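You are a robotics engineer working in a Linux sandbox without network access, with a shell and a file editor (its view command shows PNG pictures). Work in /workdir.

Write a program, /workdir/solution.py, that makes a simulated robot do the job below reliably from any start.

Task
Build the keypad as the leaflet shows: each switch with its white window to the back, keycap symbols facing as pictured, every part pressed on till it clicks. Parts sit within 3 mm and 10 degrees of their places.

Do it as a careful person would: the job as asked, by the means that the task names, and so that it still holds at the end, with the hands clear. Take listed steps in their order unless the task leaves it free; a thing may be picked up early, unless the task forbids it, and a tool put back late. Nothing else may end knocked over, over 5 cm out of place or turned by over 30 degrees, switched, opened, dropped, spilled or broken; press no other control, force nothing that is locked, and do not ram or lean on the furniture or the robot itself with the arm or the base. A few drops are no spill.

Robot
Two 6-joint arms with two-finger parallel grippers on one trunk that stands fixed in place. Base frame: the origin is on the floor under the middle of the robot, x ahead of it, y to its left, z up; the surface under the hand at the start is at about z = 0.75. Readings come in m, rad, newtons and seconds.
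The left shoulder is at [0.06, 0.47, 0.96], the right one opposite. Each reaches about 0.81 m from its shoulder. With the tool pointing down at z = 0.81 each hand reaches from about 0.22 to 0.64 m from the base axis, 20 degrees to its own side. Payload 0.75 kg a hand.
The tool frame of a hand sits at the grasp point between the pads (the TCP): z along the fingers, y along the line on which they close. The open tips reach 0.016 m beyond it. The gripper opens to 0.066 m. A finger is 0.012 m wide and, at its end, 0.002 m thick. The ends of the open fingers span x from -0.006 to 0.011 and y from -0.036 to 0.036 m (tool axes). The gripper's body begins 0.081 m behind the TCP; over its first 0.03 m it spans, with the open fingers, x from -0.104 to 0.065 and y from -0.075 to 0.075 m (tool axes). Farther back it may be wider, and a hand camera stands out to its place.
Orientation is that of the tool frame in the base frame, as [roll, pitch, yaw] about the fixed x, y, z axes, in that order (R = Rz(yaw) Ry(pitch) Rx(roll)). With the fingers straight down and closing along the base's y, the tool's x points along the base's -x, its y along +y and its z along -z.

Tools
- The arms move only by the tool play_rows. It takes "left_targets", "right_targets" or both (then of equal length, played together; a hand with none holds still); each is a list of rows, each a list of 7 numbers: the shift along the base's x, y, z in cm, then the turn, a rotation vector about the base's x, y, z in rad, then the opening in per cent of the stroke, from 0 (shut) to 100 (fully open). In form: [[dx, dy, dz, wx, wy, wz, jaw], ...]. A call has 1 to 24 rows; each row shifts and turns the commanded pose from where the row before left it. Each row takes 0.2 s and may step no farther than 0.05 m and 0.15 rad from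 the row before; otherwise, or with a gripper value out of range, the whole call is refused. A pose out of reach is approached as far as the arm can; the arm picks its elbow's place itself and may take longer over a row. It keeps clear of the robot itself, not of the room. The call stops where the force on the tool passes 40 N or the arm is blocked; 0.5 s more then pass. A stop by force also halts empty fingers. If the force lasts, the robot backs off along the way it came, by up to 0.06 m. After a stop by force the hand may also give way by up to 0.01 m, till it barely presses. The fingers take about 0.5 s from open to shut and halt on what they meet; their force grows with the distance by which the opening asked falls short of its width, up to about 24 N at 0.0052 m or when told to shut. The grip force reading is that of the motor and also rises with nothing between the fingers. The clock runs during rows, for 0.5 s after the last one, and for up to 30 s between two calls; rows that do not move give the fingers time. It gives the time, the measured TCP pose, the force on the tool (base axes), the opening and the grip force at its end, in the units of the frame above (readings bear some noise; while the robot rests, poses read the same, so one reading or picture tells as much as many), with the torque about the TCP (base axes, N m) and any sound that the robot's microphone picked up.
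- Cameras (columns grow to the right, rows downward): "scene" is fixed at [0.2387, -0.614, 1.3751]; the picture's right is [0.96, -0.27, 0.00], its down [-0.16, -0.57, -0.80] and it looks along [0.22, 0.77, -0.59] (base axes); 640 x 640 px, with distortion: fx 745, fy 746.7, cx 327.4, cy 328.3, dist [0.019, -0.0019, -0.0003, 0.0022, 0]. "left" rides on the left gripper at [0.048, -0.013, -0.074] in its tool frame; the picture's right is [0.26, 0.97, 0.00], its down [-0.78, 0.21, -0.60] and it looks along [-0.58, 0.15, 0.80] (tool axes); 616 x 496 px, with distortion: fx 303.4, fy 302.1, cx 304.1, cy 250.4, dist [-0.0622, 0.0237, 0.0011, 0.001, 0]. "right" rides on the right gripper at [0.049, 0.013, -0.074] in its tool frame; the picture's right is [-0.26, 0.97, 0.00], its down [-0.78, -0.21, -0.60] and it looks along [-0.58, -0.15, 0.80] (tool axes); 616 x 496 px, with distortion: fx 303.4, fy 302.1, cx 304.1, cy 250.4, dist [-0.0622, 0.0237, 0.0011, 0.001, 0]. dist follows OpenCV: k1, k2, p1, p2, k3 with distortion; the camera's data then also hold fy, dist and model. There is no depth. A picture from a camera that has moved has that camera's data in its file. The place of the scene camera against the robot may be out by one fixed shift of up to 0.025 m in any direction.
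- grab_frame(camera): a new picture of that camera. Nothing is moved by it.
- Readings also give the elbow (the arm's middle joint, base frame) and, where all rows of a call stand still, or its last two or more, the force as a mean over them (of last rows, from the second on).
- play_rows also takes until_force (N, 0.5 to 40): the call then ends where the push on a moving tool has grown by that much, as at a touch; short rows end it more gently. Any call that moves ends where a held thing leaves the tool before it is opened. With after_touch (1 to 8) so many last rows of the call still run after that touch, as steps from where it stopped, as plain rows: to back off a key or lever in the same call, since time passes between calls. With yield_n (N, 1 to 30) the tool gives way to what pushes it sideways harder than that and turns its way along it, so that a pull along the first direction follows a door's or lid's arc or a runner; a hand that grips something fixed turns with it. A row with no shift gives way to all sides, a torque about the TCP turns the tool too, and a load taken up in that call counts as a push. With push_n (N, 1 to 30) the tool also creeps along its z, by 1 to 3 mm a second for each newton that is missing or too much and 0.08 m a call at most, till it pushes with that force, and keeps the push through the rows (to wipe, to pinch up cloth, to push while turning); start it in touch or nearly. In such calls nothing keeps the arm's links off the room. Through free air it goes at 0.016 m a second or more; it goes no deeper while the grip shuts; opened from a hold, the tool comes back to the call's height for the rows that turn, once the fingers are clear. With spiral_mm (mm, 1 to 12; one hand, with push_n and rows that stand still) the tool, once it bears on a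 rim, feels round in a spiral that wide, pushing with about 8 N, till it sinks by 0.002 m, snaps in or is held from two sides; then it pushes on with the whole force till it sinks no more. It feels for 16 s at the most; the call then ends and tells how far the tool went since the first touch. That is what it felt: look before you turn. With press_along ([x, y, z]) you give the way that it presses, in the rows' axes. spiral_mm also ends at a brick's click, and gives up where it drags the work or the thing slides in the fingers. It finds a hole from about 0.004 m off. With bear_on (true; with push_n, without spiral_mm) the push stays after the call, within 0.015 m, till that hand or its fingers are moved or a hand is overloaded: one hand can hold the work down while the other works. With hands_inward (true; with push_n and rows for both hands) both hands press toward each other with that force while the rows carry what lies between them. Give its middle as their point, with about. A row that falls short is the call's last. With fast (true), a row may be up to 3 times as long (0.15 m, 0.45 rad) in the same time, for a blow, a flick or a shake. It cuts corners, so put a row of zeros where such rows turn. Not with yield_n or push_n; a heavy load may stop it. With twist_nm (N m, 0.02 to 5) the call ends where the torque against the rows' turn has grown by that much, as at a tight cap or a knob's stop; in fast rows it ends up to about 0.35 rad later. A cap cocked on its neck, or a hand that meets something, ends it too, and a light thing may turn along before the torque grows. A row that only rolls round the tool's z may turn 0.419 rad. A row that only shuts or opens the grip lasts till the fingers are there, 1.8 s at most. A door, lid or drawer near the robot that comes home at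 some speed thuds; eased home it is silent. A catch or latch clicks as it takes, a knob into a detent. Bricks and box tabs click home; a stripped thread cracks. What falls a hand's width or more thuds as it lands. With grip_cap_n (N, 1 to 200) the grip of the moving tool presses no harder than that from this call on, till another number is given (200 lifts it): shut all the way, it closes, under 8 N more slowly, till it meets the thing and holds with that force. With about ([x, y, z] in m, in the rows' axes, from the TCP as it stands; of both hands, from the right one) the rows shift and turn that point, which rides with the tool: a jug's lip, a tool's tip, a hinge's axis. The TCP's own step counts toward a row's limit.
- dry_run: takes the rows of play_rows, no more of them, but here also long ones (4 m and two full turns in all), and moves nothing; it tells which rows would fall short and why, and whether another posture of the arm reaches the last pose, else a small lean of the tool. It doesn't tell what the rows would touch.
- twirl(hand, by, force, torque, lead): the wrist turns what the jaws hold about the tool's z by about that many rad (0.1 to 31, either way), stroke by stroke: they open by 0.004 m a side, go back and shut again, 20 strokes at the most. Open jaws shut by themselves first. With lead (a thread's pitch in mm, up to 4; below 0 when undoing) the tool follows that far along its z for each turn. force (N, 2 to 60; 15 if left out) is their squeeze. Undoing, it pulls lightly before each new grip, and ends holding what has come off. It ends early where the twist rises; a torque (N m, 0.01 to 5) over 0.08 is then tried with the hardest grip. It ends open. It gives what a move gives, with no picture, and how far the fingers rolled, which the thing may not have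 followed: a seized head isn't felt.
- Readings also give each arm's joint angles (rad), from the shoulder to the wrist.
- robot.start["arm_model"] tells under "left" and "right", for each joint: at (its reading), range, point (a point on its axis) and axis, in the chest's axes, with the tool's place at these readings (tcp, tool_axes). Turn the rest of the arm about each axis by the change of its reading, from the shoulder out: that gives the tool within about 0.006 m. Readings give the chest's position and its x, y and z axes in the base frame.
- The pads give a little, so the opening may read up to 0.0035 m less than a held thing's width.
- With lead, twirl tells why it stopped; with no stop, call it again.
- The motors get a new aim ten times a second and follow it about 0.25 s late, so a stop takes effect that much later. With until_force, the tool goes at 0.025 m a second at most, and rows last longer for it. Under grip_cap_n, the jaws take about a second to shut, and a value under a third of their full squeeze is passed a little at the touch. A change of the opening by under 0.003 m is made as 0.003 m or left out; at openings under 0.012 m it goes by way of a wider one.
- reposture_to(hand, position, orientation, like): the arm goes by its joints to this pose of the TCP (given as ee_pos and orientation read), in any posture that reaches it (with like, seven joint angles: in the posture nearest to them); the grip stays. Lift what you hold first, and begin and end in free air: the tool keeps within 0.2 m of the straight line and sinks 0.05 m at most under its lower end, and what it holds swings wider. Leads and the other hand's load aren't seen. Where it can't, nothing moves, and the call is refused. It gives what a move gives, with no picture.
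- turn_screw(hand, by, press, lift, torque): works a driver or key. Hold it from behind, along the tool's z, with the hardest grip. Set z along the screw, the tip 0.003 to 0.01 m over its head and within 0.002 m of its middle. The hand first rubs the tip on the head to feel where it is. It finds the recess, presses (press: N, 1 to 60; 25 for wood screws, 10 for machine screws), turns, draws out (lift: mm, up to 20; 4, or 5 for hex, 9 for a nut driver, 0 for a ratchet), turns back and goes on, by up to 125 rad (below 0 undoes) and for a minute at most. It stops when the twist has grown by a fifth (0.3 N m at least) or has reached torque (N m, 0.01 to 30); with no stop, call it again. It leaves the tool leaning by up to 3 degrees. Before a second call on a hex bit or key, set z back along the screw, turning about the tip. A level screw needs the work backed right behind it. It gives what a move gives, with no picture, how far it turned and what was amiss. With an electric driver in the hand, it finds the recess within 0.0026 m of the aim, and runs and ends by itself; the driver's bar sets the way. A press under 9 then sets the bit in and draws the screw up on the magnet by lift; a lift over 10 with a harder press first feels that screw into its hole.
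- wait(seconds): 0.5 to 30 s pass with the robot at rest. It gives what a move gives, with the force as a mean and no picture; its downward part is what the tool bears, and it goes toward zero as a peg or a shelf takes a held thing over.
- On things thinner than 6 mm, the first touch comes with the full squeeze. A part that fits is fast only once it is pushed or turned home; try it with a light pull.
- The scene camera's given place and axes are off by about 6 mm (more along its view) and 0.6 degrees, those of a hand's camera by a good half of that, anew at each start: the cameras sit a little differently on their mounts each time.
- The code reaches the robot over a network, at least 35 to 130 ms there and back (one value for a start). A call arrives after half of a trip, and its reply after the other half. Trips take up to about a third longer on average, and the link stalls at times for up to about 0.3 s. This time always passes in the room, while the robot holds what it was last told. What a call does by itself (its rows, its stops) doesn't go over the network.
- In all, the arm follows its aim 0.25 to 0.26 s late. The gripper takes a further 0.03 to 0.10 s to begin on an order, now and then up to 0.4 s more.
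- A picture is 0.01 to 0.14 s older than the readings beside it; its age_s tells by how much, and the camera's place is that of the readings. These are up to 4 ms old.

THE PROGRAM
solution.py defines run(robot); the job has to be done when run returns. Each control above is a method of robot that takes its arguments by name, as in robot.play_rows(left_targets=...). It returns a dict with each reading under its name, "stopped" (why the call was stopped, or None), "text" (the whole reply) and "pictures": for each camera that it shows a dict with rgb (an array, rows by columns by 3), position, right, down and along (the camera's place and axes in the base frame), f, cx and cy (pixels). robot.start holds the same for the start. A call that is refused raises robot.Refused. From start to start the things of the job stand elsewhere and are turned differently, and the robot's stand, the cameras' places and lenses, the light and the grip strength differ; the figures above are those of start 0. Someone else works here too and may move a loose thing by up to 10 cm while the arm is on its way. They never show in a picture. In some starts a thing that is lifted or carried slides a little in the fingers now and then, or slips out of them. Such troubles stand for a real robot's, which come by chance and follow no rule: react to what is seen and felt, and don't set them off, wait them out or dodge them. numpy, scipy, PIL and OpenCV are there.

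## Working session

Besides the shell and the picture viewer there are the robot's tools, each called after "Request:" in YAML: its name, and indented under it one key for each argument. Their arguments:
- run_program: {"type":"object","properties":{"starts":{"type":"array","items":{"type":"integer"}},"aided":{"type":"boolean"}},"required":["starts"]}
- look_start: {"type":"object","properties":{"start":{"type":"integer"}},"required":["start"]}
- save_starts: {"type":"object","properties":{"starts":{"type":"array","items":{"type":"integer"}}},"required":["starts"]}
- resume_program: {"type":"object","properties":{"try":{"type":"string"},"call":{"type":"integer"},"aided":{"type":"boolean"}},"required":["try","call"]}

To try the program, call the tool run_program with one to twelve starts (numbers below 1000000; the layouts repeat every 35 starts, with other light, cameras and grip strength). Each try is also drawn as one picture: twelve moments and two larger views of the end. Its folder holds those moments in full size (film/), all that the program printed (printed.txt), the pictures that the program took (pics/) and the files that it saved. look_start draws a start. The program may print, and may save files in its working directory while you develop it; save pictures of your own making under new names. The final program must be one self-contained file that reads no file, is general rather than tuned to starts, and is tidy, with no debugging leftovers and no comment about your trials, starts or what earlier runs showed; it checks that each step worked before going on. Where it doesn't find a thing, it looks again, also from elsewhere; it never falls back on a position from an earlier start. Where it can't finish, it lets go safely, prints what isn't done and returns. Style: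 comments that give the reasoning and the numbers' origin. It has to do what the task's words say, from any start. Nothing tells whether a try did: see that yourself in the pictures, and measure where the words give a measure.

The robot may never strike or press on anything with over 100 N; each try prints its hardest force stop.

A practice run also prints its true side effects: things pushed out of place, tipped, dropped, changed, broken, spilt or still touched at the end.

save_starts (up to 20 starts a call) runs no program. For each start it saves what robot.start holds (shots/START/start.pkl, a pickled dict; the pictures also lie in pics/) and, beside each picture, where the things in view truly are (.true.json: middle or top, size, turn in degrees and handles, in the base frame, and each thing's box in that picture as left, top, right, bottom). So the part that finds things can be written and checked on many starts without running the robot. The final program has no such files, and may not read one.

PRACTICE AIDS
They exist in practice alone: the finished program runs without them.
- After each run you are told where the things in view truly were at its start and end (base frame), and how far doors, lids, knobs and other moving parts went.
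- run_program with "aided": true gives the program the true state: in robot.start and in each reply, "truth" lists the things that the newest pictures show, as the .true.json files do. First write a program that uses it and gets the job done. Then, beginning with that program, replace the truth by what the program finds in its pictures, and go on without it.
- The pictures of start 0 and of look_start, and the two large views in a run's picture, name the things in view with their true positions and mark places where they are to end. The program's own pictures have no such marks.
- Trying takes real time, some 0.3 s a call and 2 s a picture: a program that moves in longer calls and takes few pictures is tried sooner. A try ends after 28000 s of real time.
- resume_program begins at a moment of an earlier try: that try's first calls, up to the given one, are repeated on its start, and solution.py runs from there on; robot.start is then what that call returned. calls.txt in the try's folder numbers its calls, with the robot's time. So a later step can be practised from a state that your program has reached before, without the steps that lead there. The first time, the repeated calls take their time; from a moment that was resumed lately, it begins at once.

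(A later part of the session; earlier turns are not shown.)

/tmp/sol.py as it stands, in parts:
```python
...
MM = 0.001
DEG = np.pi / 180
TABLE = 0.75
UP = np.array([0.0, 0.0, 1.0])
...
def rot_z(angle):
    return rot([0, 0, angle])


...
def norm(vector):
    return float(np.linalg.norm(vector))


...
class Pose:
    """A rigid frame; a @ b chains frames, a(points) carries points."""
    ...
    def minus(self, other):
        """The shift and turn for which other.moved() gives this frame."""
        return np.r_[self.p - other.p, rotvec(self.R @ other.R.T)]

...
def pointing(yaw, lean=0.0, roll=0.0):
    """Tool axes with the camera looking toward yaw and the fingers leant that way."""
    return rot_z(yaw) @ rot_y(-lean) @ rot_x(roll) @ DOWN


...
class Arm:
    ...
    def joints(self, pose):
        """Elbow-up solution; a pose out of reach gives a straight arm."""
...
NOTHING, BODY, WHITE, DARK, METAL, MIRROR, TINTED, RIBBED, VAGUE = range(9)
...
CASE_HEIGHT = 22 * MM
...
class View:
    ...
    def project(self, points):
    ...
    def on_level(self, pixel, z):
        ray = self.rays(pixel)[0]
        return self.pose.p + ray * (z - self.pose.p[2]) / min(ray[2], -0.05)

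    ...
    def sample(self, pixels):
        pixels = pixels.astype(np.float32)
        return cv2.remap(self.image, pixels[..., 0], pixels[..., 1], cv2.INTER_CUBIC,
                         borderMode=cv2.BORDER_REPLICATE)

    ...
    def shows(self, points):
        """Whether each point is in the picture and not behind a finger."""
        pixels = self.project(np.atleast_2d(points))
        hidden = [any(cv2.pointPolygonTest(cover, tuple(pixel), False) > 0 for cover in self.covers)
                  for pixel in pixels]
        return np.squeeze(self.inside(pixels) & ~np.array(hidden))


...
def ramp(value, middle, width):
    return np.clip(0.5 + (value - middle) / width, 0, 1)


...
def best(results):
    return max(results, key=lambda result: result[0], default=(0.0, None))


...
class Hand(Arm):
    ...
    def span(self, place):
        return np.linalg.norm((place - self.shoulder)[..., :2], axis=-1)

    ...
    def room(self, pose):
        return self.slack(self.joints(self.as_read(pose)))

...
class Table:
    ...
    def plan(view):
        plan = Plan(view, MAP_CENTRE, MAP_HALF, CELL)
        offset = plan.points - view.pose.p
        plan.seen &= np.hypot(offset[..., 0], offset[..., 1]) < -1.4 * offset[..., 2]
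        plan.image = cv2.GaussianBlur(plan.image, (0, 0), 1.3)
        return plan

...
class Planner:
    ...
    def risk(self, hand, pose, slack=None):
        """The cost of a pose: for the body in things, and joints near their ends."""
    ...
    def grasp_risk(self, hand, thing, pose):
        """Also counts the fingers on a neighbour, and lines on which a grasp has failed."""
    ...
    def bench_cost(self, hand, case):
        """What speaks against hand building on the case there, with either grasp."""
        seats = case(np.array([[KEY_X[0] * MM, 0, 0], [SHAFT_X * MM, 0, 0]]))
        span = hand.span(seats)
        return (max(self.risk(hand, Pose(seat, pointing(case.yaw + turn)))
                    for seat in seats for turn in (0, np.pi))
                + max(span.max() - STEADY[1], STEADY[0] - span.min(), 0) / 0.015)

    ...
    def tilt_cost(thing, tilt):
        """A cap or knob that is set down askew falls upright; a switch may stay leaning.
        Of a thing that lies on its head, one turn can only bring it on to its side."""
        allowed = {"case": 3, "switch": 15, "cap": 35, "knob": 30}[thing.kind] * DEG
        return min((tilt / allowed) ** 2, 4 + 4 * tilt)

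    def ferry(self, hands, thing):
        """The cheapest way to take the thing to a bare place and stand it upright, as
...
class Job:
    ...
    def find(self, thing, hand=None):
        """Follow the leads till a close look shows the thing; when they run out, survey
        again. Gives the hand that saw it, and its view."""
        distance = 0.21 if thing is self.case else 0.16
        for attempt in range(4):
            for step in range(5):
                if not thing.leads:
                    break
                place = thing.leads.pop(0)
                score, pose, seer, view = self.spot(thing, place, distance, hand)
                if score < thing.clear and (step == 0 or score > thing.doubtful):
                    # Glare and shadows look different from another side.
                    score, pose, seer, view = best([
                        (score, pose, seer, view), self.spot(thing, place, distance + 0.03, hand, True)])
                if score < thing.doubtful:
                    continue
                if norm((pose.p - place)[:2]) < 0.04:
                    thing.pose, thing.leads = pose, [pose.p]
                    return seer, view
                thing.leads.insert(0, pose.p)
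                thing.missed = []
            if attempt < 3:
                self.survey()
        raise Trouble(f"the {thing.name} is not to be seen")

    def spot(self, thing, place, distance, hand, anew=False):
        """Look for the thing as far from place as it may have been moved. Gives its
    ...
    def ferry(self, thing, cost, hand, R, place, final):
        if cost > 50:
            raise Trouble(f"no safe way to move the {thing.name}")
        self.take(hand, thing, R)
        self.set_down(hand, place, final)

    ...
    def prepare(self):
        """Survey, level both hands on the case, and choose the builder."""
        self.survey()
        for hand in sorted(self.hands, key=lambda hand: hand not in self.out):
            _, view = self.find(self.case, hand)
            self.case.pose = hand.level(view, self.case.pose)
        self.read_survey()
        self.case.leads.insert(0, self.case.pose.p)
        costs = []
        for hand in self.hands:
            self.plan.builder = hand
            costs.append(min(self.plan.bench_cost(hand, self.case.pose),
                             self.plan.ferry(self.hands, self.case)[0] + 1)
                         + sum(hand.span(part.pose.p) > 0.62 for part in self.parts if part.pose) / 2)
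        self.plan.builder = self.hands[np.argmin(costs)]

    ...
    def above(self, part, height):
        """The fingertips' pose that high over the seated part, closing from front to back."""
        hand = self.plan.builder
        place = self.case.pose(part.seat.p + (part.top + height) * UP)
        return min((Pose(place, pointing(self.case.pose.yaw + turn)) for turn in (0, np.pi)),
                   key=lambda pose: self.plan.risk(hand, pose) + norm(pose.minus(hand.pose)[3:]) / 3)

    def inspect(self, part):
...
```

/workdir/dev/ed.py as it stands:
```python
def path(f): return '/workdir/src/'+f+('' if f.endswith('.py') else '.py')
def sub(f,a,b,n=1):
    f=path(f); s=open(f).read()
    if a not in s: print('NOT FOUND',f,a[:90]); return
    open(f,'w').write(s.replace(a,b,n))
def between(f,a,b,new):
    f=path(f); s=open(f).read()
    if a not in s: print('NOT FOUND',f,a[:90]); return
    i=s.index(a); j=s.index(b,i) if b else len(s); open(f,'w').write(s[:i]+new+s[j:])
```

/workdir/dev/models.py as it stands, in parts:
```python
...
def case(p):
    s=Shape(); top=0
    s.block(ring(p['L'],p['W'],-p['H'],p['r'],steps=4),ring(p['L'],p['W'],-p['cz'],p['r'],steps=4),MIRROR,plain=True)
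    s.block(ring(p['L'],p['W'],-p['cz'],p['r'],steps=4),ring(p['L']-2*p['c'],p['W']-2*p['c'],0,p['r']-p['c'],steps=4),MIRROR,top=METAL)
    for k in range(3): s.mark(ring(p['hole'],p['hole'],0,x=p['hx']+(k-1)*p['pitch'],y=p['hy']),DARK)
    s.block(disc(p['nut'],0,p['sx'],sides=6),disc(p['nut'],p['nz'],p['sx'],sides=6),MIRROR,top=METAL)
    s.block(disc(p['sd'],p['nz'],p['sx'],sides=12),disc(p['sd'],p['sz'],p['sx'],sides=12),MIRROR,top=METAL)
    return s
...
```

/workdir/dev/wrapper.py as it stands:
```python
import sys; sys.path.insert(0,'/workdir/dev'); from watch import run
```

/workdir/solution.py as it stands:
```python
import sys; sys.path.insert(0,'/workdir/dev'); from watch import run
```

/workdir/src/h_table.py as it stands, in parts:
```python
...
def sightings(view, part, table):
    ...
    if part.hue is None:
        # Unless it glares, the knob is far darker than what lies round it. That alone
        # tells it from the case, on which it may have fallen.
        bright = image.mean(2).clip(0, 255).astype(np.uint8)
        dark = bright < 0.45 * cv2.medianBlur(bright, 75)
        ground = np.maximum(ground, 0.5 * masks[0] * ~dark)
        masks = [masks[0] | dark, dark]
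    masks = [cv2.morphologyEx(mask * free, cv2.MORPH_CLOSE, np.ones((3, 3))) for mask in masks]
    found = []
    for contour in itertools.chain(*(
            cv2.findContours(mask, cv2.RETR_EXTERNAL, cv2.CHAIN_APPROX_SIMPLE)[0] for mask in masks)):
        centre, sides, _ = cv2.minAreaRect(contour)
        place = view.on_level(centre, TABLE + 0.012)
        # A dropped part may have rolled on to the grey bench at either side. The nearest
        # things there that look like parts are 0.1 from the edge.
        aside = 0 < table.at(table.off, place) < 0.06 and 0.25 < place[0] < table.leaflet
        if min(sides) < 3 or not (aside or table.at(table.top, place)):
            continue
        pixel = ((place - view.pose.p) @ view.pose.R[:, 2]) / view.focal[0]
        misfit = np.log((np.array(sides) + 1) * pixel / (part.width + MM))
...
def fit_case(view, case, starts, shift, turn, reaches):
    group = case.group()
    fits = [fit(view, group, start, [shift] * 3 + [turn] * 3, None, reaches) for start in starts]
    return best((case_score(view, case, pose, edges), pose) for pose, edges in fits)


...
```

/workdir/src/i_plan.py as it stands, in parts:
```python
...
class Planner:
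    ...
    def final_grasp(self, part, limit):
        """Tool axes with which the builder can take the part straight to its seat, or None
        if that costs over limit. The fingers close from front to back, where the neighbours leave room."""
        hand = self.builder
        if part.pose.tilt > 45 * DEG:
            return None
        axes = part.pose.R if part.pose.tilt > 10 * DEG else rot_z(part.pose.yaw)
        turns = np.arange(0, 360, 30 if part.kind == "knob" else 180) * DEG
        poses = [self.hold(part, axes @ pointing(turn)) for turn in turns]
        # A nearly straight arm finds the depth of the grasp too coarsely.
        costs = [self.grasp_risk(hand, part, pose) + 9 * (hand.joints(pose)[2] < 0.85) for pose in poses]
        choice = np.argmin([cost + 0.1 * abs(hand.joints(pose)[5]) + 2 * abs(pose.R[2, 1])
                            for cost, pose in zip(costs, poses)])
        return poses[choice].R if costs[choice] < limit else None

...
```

```bash
cd /workdir; cat dev/build.py; python dev/build.py /tmp/sol.py; awk 'length>100{print FILENAME":"FNR": "length}' src/*.py src/header.txt | while IFS=: read f n l; do sed -n "${n}p" $f | grep -q "#DEV" || echo "$f:$n:$l: $(sed -n ${n}p $f)"; done; python -m pyflakes /tmp/sol.py 2>&1 | head
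```

```text
"""Concatenate src/ into one self-contained file (drops the lines marked #DEV)."""
import glob,re,sys,ast
out=open('/workdir/src/header.txt').read().rstrip('\n')+'\n'
for f in sorted(glob.glob('/workdir/src/[a-z]_*.py')):
    lines=[l for l in open(f).read().splitlines() if '#DEV' not in l]
    out+='\n'.join(lines).strip('\n')+'\n\n\n'
out=re.sub(r'\n{4,}','\n\n\n',out).rstrip('\n')+'\n'
ast.parse(out)
dest=sys.argv[1] if len(sys.argv)>1 else '/workdir/solution.py'
open(dest,'w').write(out)
L=out.splitlines()
print(dest,len(L),'lines; long:',[(i+1,len(l)) for i,l in enumerate(L) if len(l)>100])
tree=ast.parse(out)
names=[n.name for n in ast.walk(tree) if isinstance(n,(ast.FunctionDef,ast.ClassDef))]
names+=[t.id for n in tree.body if isinstance(n,ast.Assign) for tt in n.targets for t in ast.walk(tt) if isinstance(t,ast.Name)]
names+=[t.attr for n in ast.walk(tree) if isinstance(n,ast.Assign) for tt in n.targets for t in ast.walk(tt) if isinstance(t,ast.Attribute)]
print('used once:',sorted({n for n in names if len(re.findall(r'\b'+n+r'\b',out))<2}))
for fn in ast.walk(tree):
    if isinstance(fn,ast.FunctionDef):
        loads={n.id for n in ast.walk(fn) if isinstance(n,ast.Name) and isinstance(n.ctx,ast.Load)}
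        stores={n.id for n in ast.walk(fn) if isinstance(n,ast.Name) and isinstance(n.ctx,ast.Store)}|{a.arg for a in fn.args.args}
        un=stores-loads-{'_','self'}
        if un: print('unused in',fn.name,un)
/tmp/sol.py 2102 lines; long: [(773, 101), (833, 103), (1205, 102), (1275, 102), (1306, 101), (1462, 107), (1470, 105), (1491, 101), (1524, 106), (1657, 105), (1684, 101), (1819, 101), (1873, 102), (1988, 101), (2002, 102)]
used once: ['__call__', '__matmul__']
src/f_parts.py:100: 101:     """The mask's pieces round its middle, without specks and streaks; scale is in pixels a metre."""
src/f_parts.py:160: 103:         self.votes[RIBBED] = np.maximum(self.votes[BODY], (0.7 * ramp(-shade, -0.5, 0.3) - 0.7) * free)
src/h_table.py:97: 102:             cv2.findContours(mask, cv2.RETR_EXTERNAL, cv2.CHAIN_APPROX_SIMPLE)[0] for mask in masks)):
src/h_table.py:168: 102:         return (measure(view.sample(view.project(points)[None])[0]) @ shown + 0.5) / (shown.sum() + 1)
src/h_table.py:199: 101:     result = best([result, fit_case(view, case, starts[4:], 0.015, 4 * DEG, (6, 4, 3, 2, 1.2, 0.8))])
src/i_plan.py:136: 107:         if that costs over limit. The fingers close from front to back, where the neighbours leave room."""
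src/i_plan.py:144: 105:         costs = [self.grasp_risk(hand, part, pose) + 9 * (hand.joints(pose)[2] < 0.85) for pose in poses]
src/i_plan.py:165: 101:                 + sum(4 * (np.linalg.norm(points - place, axis=1) < 0.06) for place in self.shunned))
src/i_plan.py:198: 106:                     poses = [Pose(spot.p + 0.006 * UP, pointing(spot.yaw + turn, each)) for each in leans]
src/j_job.py:96: 105:                         (score, pose, seer, view), self.spot(thing, place, distance + 0.03, hand, True)])
src/j_job.py:124: 101:         raised = [view.on_level(view.project(other), TABLE + CASE_HEIGHT + 0.01) for other in places]
src/j_job.py:266: 101:             options = [(cost + self.plan.tilt_cost(thing, Pose(R=R @ hand.held_at.R).tilt), place, R)
src/j_job.py:323: 102:                          + sum(hand.span(part.pose.p) > 0.62 for part in self.parts if part.pose) / 2)
src/j_job.py:445: 101:                    key=lambda pose: self.plan.risk(hand, pose) + norm(pose.minus(hand.pose)[3:]) / 3)
src/j_job.py:460: 102:             if (score > 0.7 * part.doubtful and norm(offset.p[:2]) < 3 * MM and offset.tilt < 15 * DEG
python3.13: No module named pyflakes
```

```bash
cd /workdir; cat src/d_vision.py; sed -n '140,$p' src/h_table.py
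```

```text
from c_shapes import *  #DEV
# ---------------------------------------------------------------- pictures

HIDDEN = 255


class View:
    """One picture, with the camera's lens and its place."""

    def __init__(self, picture):
        self.rgb = picture["rgb"]
        self.image = cv2.GaussianBlur(self.rgb.astype(np.float32), (0, 0), 0.6)
        self.size = np.array(self.rgb.shape[1::-1])
        self.focal = np.array([picture["f"], picture["fy"]])
        self.centre = np.array([picture["cx"], picture["cy"]])
        self.dist = np.array(picture["dist"], float)
        axes = np.array([picture["right"], picture["down"], picture["along"]]).T
        self.pose = Pose(picture["position"], Rotation.from_matrix(axes).as_matrix())
        self.covers = []
        self.grain = float(np.median(np.abs(self.rgb - self.image)) / np.median(self.image) * 100)

    def project(self, points):
        local = (np.asarray(points) - self.pose.p) @ self.pose.R
        x, y = np.moveaxis(local[..., :2] / np.maximum(local[..., 2:], 1e-3), -1, 0)
        k1, k2, p1, p2 = self.dist[:4]
        # The lens formula holds only within the picture, where r2 stays under 2.5.
        r2 = np.minimum(x * x + y * y, 2.5)
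        gain = 1 + r2 * (k1 + k2 * r2) + 2 * np.clip(p1 * y + p2 * x, -0.02, 0.02)
        return np.stack([x * gain + p2 * r2, y * gain + p1 * r2], -1) * self.focal + self.centre

    def rays(self, pixels):
        flat = ((np.asarray(pixels, float) - self.centre) / self.focal).reshape(-1, 1, 2)
        flat = cv2.undistortPoints(flat, np.eye(3), self.dist)[:, 0]
        rays = np.c_[flat, np.ones(len(flat))] @ self.pose.R.T
        return rays / np.linalg.norm(rays, axis=1, keepdims=True)

    def on_level(self, pixel, z):
        ray = self.rays(pixel)[0]
        return self.pose.p + ray * (z - self.pose.p[2]) / min(ray[2], -0.05)

    def beside(self, pixel, place):
        """The point that shows at pixel and lies nearest to place."""
        ray = self.rays(pixel)[0]
        return self.pose.p + ray * (ray @ (place - self.pose.p))

    def sample(self, pixels):
        pixels = pixels.astype(np.float32)
        return cv2.remap(self.image, pixels[..., 0], pixels[..., 1], cv2.INTER_CUBIC,
                         borderMode=cv2.BORDER_REPLICATE)

    def inside(self, pixels, margin=3):
        return np.all((pixels >= margin) & (pixels < self.size - margin), -1)

    def shows(self, points):
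        """Whether each point is in the picture and not behind a finger."""
        pixels = self.project(np.atleast_2d(points))
        hidden = [any(cv2.pointPolygonTest(cover, tuple(pixel), False) > 0 for cover in self.covers)
                  for pixel in pixels]
        return np.squeeze(self.inside(pixels) & ~np.array(hidden))


def paint(canvas, corners, value):
    cv2.fillPoly(canvas, [np.round(np.clip(corners, -2e4, 2e4) * 16).astype(np.int32)],
                 value, shift=4)


def draw(view, items, origin, size, zoom=1):
    """Surface labels of items, a list of (shape, pose), in a window of the view;
    also their looks, and the faces drawn as (item, face, label)."""
    canvas = np.zeros((size[1] * zoom, size[0] * zoom), np.uint8)
    looks, drawn = [NOTHING], []
    for n, (shape, pose) in enumerate(items):
        corners = (view.project(pose(shape.points)) - origin + 0.5) * zoom - 0.5
        for i in shape.facing(pose.inv()(view.pose.p)):
            label = shape.labels[i] + len(looks) - 1
            paint(canvas, corners[shape.faces[i]], label)
            drawn.append((n, i, label))
        looks += shape.looks[1:]
    return canvas, np.array(looks), drawn


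def window(view, items, margin):
    pixels = view.project(np.vstack([pose(shape.points) for shape, pose in items]))
    low = np.clip(pixels.min(0) - margin, 0, view.size - 2).astype(int)
    high = np.clip(pixels.max(0) + margin, low + 2, view.size).astype(int)
    return low, high - low


class Outline:
    """Points along the edges of items that the view should show, every 2 pixels."""

    def __init__(self, view, items, covers):
        # The first item bears the others, of which the nearer hide the farther.
        items = items[:1] + sorted(items[1:], key=lambda item: -norm(item[1].p - view.pose.p))
        origin, size = window(view, items, 6)
        zoom = 3 if size.max() < 200 else 2
        canvas, looks, drawn = draw(view, items, origin, size, zoom)
        for cover in covers:
            corners = (cover - origin + 0.5) * zoom - 0.5
            paint(canvas, corners, HIDDEN)
            cv2.polylines(canvas, [corners.astype(np.int32)], True, HIDDEN, 3 * zoom)
        first = np.cumsum([0] + [len(shape.points) for shape, _ in items])
        corners = np.vstack([pose(shape.points) for shape, pose in items])
        faces = [items[n][0].faces[i] + first[n] for n, i, _ in drawn]
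        a, b = np.concatenate(faces), np.concatenate([np.roll(f, -1) for f in faces])
        label = np.repeat([d[2] for d in drawn], [len(f) for f in faces])
        pixels = view.project(corners)
        count = np.clip(np.linalg.norm(pixels[a] - pixels[b], axis=1) / 2, 1, 200).astype(int)
        edge = np.repeat(np.arange(len(a)), count)
        share = (np.arange(len(edge)) - (np.cumsum(count) - count)[edge] + 0.5) / count[edge]
        along = (corners[b] - corners[a])[edge]
        points = corners[a][edge] + share[:, None] * along
        at = view.project(points)
        step = view.project(points + 0.01 * along) - at
        normals = step[:, ::-1] * [-1, 1] / np.maximum(np.hypot(*step.T), 1e-9)[:, None]

        def labels(offset):
            spot = ((at + offset * normals - origin + 0.5) * zoom).astype(int)
            spot = np.clip(spot, 0, size * zoom - 1)
            return canvas[spot[:, 1], spot[:, 0]]

        inner, outer = labels(-0.8), labels(0.8)
        keep = view.inside(at) & (inner == label[edge]) & (outer < inner)
        keep[keep] = TRUST[looks[inner[keep]]] * TRUST[looks[outer[keep]]] > 0
        self.points, self.normals, self.edge = points[keep], normals[keep], edge[keep]
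        self.inner, self.outer = looks[inner[keep]], looks[outer[keep]]
        self.ends = (a[edge][keep], b[edge][keep], share[keep])  #DEV


def edge_offsets(view, pixels, normals, edge, reach):
    """How far along its normal the likeliest edge lies from each pixel, and a
    weight from 0 to 1 for how clear that edge is."""
    steps = np.arange(-np.ceil(2 * reach) - 1.5, np.ceil(2 * reach) + 2, 0.5)
    profile = view.sample(pixels[:, None] + steps[None, :, None] * normals[:, None])
    slope = profile[:, 2:] - profile[:, :-2]
    # Grain averages out along an edge.
    total, count = slope.copy(), np.ones(len(edge))
    for k in (1, 2):
        same = edge[k:] == edge[:-k]
        total[k:] += slope[:-k] * same[:, None, None]
        total[:-k] += slope[k:] * same[:, None, None]
        count[k:] += same
        count[:-k] += same
    strength = np.linalg.norm(total, axis=2) / count[:, None]
    left, mid, right = strength[:, :-2], strength[:, 1:-1], strength[:, 2:]
    offset = steps[2:-2] + 0.25 * (left - right) / np.minimum(left - 2 * mid + right, -1e-6)
    floor = 1.5 + 3.0 / np.sqrt(count)
    clear = mid ** 2 / (mid ** 2 + floor[:, None] ** 2 * 2)
    merit = ((mid >= left) & (mid > right)) * clear * mid ** 0.5 \
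        * np.exp(-0.5 * (steps[2:-2] / reach) ** 2)
    rows, best = np.arange(len(edge)), merit.argmax(1)
    found = merit[rows, best] > 0
    return np.where(found, offset[rows, best], 0), clear[rows, best] * found


def slopes(view, points, normals, pivot):
    """Pixels moved along the normals per shift of the points and turn about pivot."""
    local = (points - view.pose.p) @ view.pose.R
    n = normals * view.focal / local[:, 2:]
    shift = np.c_[n, -(n * local[:, :2]).sum(1) / local[:, 2]] @ view.pose.R.T
    return np.c_[shift, np.cross(points - pivot, shift)]


def fit(view, parts, pose, spread, prior=None, reaches=(3, 2, 1.2, 0.8), covers=None,
        axes=np.eye(3)):
    """Move a rigid group, a list of (shape, pose in the group), onto the picture's
    edges. spread (m and rad, along and about axes) is how far it may lie from prior. Gives
    the pose and the share of its outline that was found."""
    prior = prior or pose
    both = np.kron(np.eye(2), axes)
    stiff = both / np.asarray(spread, float) ** 2 @ both.T
    score = 0.0
    for reach in reaches:
        line = Outline(view, [(shape, pose @ place) for shape, place in parts],
                       view.covers if covers is None else covers)
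        if len(line.points) < 12:
            return pose, 0.0
        own = pose.inv()(line.points)
        trust = np.minimum(TRUST[line.inner], TRUST[line.outer])
        for _ in range(2):
            pixels = view.project(pose(own))
            offset, clear = edge_offsets(view, pixels, line.normals, line.edge, reach)
            J = slopes(view, pose(own), line.normals, pose.p)
            step = np.zeros(6)
            for _ in range(4):
                miss = offset - J @ step
                # Neighbouring points err alike, so each counts as good to a pixel only.
                weight = trust * clear / (1 + (miss / (0.5 * reach)) ** 2) ** 2
                step = np.linalg.solve((J.T * weight) @ J + stiff,
                                       J.T @ (weight * offset) + stiff @ prior.minus(pose))
            pose = pose.moved(step[:3], step[3:])
        score = np.average(clear * np.exp(-0.5 * (miss / 0.6) ** 2), weights=trust)
    fit.last = (line, pixels + offset[:, None] * line.normals, weight, J, stiff)  #DEV
    return pose, float(score)


class Plan:
    """A square of a level plane as the view shows it, rows along x and columns along y."""

    def __init__(self, view, centre, half, cell):
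        self.cell = cell
        self.corner = np.asarray(centre) - [half, half, 0]
        steps = np.arange(int(2 * half / cell) + 1)
        self.points = self.place(np.stack(np.meshgrid(steps, steps, indexing="ij"), -1))
        pixels = view.project(self.points).astype(np.float32)
        free = np.ones(view.rgb.shape[:2], np.uint8)
        for cover in view.covers:
            paint(free, cover, 0)
        free = cv2.erode(free, np.ones((7, 7)), borderValue=0)
        ahead = (self.points - view.pose.p) @ view.pose.R[:, 2] > 0.02
        self.seen = ahead & (cv2.remap(free, pixels[..., 0], pixels[..., 1], cv2.INTER_NEAREST) > 0)
        blur = 0.35 * cell * view.focal[0] / (view.pose.p[2] - centre[2])
        self.image = cv2.remap(cv2.GaussianBlur(view.image, (0, 0), blur),
                               pixels[..., 0], pixels[..., 1], cv2.INTER_LINEAR)

    def place(self, cells):
        cells = np.asarray(cells)
        return self.corner + np.concatenate([cells, 0 * cells[..., :1]], -1) * self.cell


def slide(view, parts, pose, reach):
    """The group moved across the picture, by up to reach (m), to where its outline
    meets the most contrast."""
    line = Outline(view, [(shape, pose @ place) for shape, place in parts], view.covers)
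    if len(line.points) < 12:
        return pose
    distance = norm(pose.p - view.pose.p)
    span = min(reach * view.focal[0] / distance, 45)
    steps = np.arange(-int(span / 1.5), int(span / 1.5) + 1) * 1.5
    shifts = np.array(list(itertools.product(steps, steps)))
    some = slice(0, None, 1 + len(line.points) // 150)
    pixels, normals = view.project(line.points[some]) + shifts[:, None], line.normals[some]
    a, b = (np.log(view.sample(pixels + k * normals).clip(0) + 12) for k in (1.5, -1.5))
    trust = np.minimum(TRUST[line.inner], TRUST[line.outer])[some]
    contrast = np.tanh(np.linalg.norm(a - b, axis=2) / 0.4) @ trust
    best = shifts[(contrast * (1 - 0.1 * (shifts ** 2).sum(1) / span ** 2)).argmax()]
    return Pose(view.pose.p + view.rays(view.project(pose.p) + best)[0] * distance, pose.R)


def silhouette(view, shape, pose):
    return cv2.convexHull(view.project(pose(shape.points)).astype(np.float32))[:, 0]
    cos, sin = (cv2.GaussianBlur(f / (xx + yy + 0.05 ** 2) * plan.seen, (0, 0), 1.3)
                for f in (xx - yy, 2 * xy))
    marks = []
    for corners, weight in [(ring(119, 53, 0), 1)] + [(ring(15, 15, 0, x=x), 2.5) for x in KEY_X]:
        for a, b in zip(corners, np.roll(corners, 1, 0)):
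            sign = 1 if a[0] == b[0] else -1
            marks += [(x, y, weight * sign) for x, y, _ in np.linspace(a, b, int(norm(a - b)))]
    marks, match = np.array(marks), []
    for yaw in np.arange(0, 360, 5) * DEG:
        cells = np.round(marks[:, :2] @ rot_z(yaw)[:2, :2].T * MM / cell).astype(int) + 46
        kernel = np.zeros((93, 93), np.float32)
        np.add.at(kernel, tuple(cells.T), marks[:, 2] / np.abs(marks[:, 2]).sum())
        field = (cos * np.cos(2 * yaw) + sin * np.sin(2 * yaw)).astype(np.float32)
        match.append(cv2.filter2D(field, -1, kernel, borderType=cv2.BORDER_CONSTANT))
    match, found = np.array(match), []
    for _ in range(count):
        k, i, j = np.unravel_index(match.argmax(), match.shape)
        found.append(Pose(plan.place([i, j]), rot_z(k * 5 * DEG)))
        match[np.arange(k - 3, k + 4) % 72, max(i - 6, 0):i + 7, max(j - 6, 0):j + 7] = -1
    return found


def case_score(view, case, pose, edges):
    """The share of its edges, marked down where the top shows wood (a rack has edges much
    like the case) or the parts in it lack their colours (it looks alike end for end)."""
    def mean(measure, points):
        points = pose(points)
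        shown = view.shows(points)
        return (measure(view.sample(view.project(points)[None])[0]) @ shown + 0.5) / (shown.sum() + 1)

    rim = np.vstack([np.linspace([-52, y, 0], [52, y, 0], 12) for y in (-19, 19)]) * MM
    topmost = {part.seat.p[0]: part for part in case.fitted}.values()
    colours = [mean(lambda image: colouring(part, image), part.seat(ring(11, 11, 4.9) * MM))
               for part in topmost]
    return (edges * min(1, 1.4 - mean(wooden, rim)) * min(1, 0.7 + view.shows(pose(rim)).mean())
            * min(1, 0.5 + np.mean(colours or 1)))


def fit_case(view, case, starts, shift, turn, reaches):
    group = case.group()
    fits = [fit(view, group, start, [shift] * 3 + [turn] * 3, None, reaches) for start in starts]
    return best((case_score(view, case, pose, edges), pose) for pose, edges in fits)


def shunt_case(view, case, pose, shifts):
    """The best of level fits shifted lengthwise (mm); the row of keys has so many
    crosswise edges that a fit easily catches on the wrong ones."""
    level = Pose(view.on_level(view.project(pose.p), TABLE + CASE_HEIGHT), rot_z(pose.yaw))
    return fit_case(view, case, [level @ Pose([shift * MM, 0, 0]) for shift in shifts],
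                    3 * MM, 1.5 * DEG, (2.5, 1.5, 1, 0.8))


def find_case(view, case, centre, half):
    """The score and pose of the case, with the parts in it, within half of centre."""
    starts = case_sightings(view, centre, half + 0.065, 4)
    result = fit_case(view, case, starts, 0.015, 4 * DEG, (6, 4, 3, 2, 1.2, 0.8))
    if not case.fitted:
        return result
    starts += [start @ Pose(R=rot_z(np.pi)) for start in starts[:2]] + [case.pose]
    result = best([result, fit_case(view, case, starts[4:], 0.015, 4 * DEG, (6, 4, 3, 2, 1.2, 0.8))])
    return best([result, shunt_case(view, case, result[1], range(-18, 19, 3))])


def follow_case(view, case):
    """The score and pose of the case, within some millimetres of where it was."""
    start = case.pose if case.pose.tilt > 4 * DEG else Pose(case.pose.p, rot_z(case.pose.yaw))
    result = fit_case(view, case, [start, slide(view, case.group(), start, 13 * MM)],
                      5 * MM, 2 * DEG, (4, 3, 2, 1.2, 0.8))
    if result[0] > 0.62:
        return result
    return best([result, shunt_case(view, case, result[1], (-6, -4, -2, 0, 2, 4, 6))])


def case_leads(views, case, table):
    found = [find_case(view, case, view.on_level(view.centre - [0, 110], TABLE), 0.17)
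             for view in views]
    case_leads.last = found  #DEV
    # It may overhang the top's edge, and hide it.
    places = [(score, np.r_[pose.p[:2], TABLE + CASE_HEIGHT]) for score, pose in found
              if table.at(table.off, pose.p) < 0.05]
    return [place for _, place in distinct(places, 0.04)[:3]]
```

```bash
cd /workdir/dev; python - <<'E'
from ed import *
sub('f_parts','''    """The mask's pieces round its middle, without specks and streaks; scale is in pixels a metre."""''','''    """The mask's pieces round its middle, without specks and streaks (scale: pixels a metre)."""''')
sub('f_parts','''        self.votes[RIBBED] = np.maximum(self.votes[BODY], (0.7 * ramp(-shade, -0.5, 0.3) - 0.7) * free)
''','''        self.votes[RIBBED] = np.maximum(self.votes[BODY],
                                        0.7 * (ramp(-shade, -0.5, 0.3) - 1) * free)
''')
sub('h_table','''    found = []
    for contour in itertools.chain(*(
            cv2.findContours(mask, cv2.RETR_EXTERNAL, cv2.CHAIN_APPROX_SIMPLE)[0] for mask in masks)):
''','''    contours = [cv2.findContours(mask, cv2.RETR_EXTERNAL, cv2.CHAIN_APPROX_SIMPLE)[0]
                for mask in masks]
    found = []
    for contour in itertools.chain(*contours):
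''')
sub('h_table','''        shown = view.shows(points)
        return (measure(view.sample(view.project(points)[None])[0]) @ shown + 0.5) / (shown.sum() + 1)
''','''        shown, colours = view.shows(points), view.sample(view.project(points)[None])[0]
        return (measure(colours) @ shown + 0.5) / (shown.sum() + 1)
''')
sub('h_table','''    result = fit_case(view, case, starts, 0.015, 4 * DEG, (6, 4, 3, 2, 1.2, 0.8))
    if not case.fitted:
        return result
    starts += [start @ Pose(R=rot_z(np.pi)) for start in starts[:2]] + [case.pose]
    result = best([result, fit_case(view, case, starts[4:], 0.015, 4 * DEG, (6, 4, 3, 2, 1.2, 0.8))])
''','''    if case.fitted:
        starts += [start @ Pose(R=rot_z(np.pi)) for start in starts[:2]] + [case.pose]
    result = fit_case(view, case, starts, 0.015, 4 * DEG, (6, 4, 3, 2, 1.2, 0.8))
    if not case.fitted:
        return result
''')
sub('i_plan','''        """Tool axes with which the builder can take the part straight to its seat, or None
        if that costs over limit. The fingers close from front to back, where the neighbours leave room."""''','''        """Tool axes with which the builder can take the part straight to its seat, or None
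        if that costs over limit. The fingers close from front to back, where the
        neighbouring keys leave room."""''')
sub('i_plan','''        costs = [self.grasp_risk(hand, part, pose) + 9 * (hand.joints(pose)[2] < 0.85) for pose in poses]
''','''        costs = [self.grasp_risk(hand, part, pose) + 9 * (hand.joints(pose)[2] < 0.85)
                 for pose in poses]
''')
sub('i_plan','''                + sum(4 * (np.linalg.norm(points - place, axis=1) < 0.06) for place in self.shunned))
''','''                + sum(4 * (np.linalg.norm(points - bad, axis=1) < 0.06) for bad in self.shunned))
''')
sub('i_plan','''                    poses = [Pose(spot.p + 0.006 * UP, pointing(spot.yaw + turn, each)) for each in leans]
''','''                    poses = [Pose(spot.p + 0.006 * UP, pointing(spot.yaw + turn, each))
                             for each in leans]
''')
sub('j_job','''                    score, pose, seer, view = best([
                        (score, pose, seer, view), self.spot(thing, place, distance + 0.03, hand, True)])
''','''                    second = self.spot(thing, place, distance + 0.03, hand, anew=True)
                    score, pose, seer, view = best([(score, pose, seer, view), second])
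''')
sub('j_job','''        raised = [view.on_level(view.project(other), TABLE + CASE_HEIGHT + 0.01) for other in places]
''','''        raised = [view.on_level(view.project(other), TABLE + CASE_HEIGHT + 0.01)
                  for other in places]
''')
sub('j_job','''            options = [(cost + self.plan.tilt_cost(thing, Pose(R=R @ hand.held_at.R).tilt), place, R)
                       for cost, place, R in options if place is not None]
''','''            options = [(cost + self.plan.tilt_cost(thing, Pose(R=R @ hand.held_at.R).tilt),
                        place, R) for cost, place, R in options if place is not None]
''')
sub('j_job','''            costs.append(min(self.plan.bench_cost(hand, self.case.pose),
                             self.plan.ferry(self.hands, self.case)[0] + 1)
                         + sum(hand.span(part.pose.p) > 0.62 for part in self.parts if part.pose) / 2)
''','''            far = sum(hand.span(part.pose.p) > 0.62 for part in self.parts if part.pose)
            costs.append(far / 2 + min(self.plan.bench_cost(hand, self.case.pose),
                                       self.plan.ferry(self.hands, self.case)[0] + 1))
''')
sub('j_job','''        return min((Pose(place, pointing(self.case.pose.yaw + turn)) for turn in (0, np.pi)),
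                   key=lambda pose: self.plan.risk(hand, pose) + norm(pose.minus(hand.pose)[3:]) / 3)
''','''        poses = [Pose(place, pointing(self.case.pose.yaw + turn)) for turn in (0, np.pi)]
        return min(poses, key=lambda pose: self.plan.risk(hand, pose)
                   + norm(pose.minus(hand.pose)[3:]) / 3)
''')
sub('j_job','''            if (score > 0.7 * part.doubtful and norm(offset.p[:2]) < 3 * MM and offset.tilt < 15 * DEG
                    and (part.kind == "knob" or abs(offset.yaw) < 10 * DEG)):
                return True
''','''            square = offset.tilt < 15 * DEG and (part.kind == "knob" or abs(offset.yaw) < 10 * DEG)
            if score > 0.7 * part.doubtful and norm(offset.p[:2]) < 3 * MM and square:
                return True
''')
E
cd ..; python dev/build.py /tmp/sol.py; python dev/smoke.py 027_start47; cp dev/wrapper.py solution.py
```

```text
/tmp/sol.py 2109 lines; long: []
used once: ['__call__', '__matmul__']
case 0.9 left y-54/l-0 [300.  80. 750.] y-75/l-0 True 
blue switch 0.1 left y-82/l-0 [310.  50. 750.] y-60/l-0 True [array([472.7, 326.1, 762. ])]
green cap 9.8 left y90/l-35 [300.  90. 750.] y-90/l42 False [array([491.2, 148.1, 762. ])]
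knob 0.2 left y120/l-15 [310.  50. 750.] y-60/l-15 False [array([570.9, 147.4, 762. ])]
ok 2.4s
```

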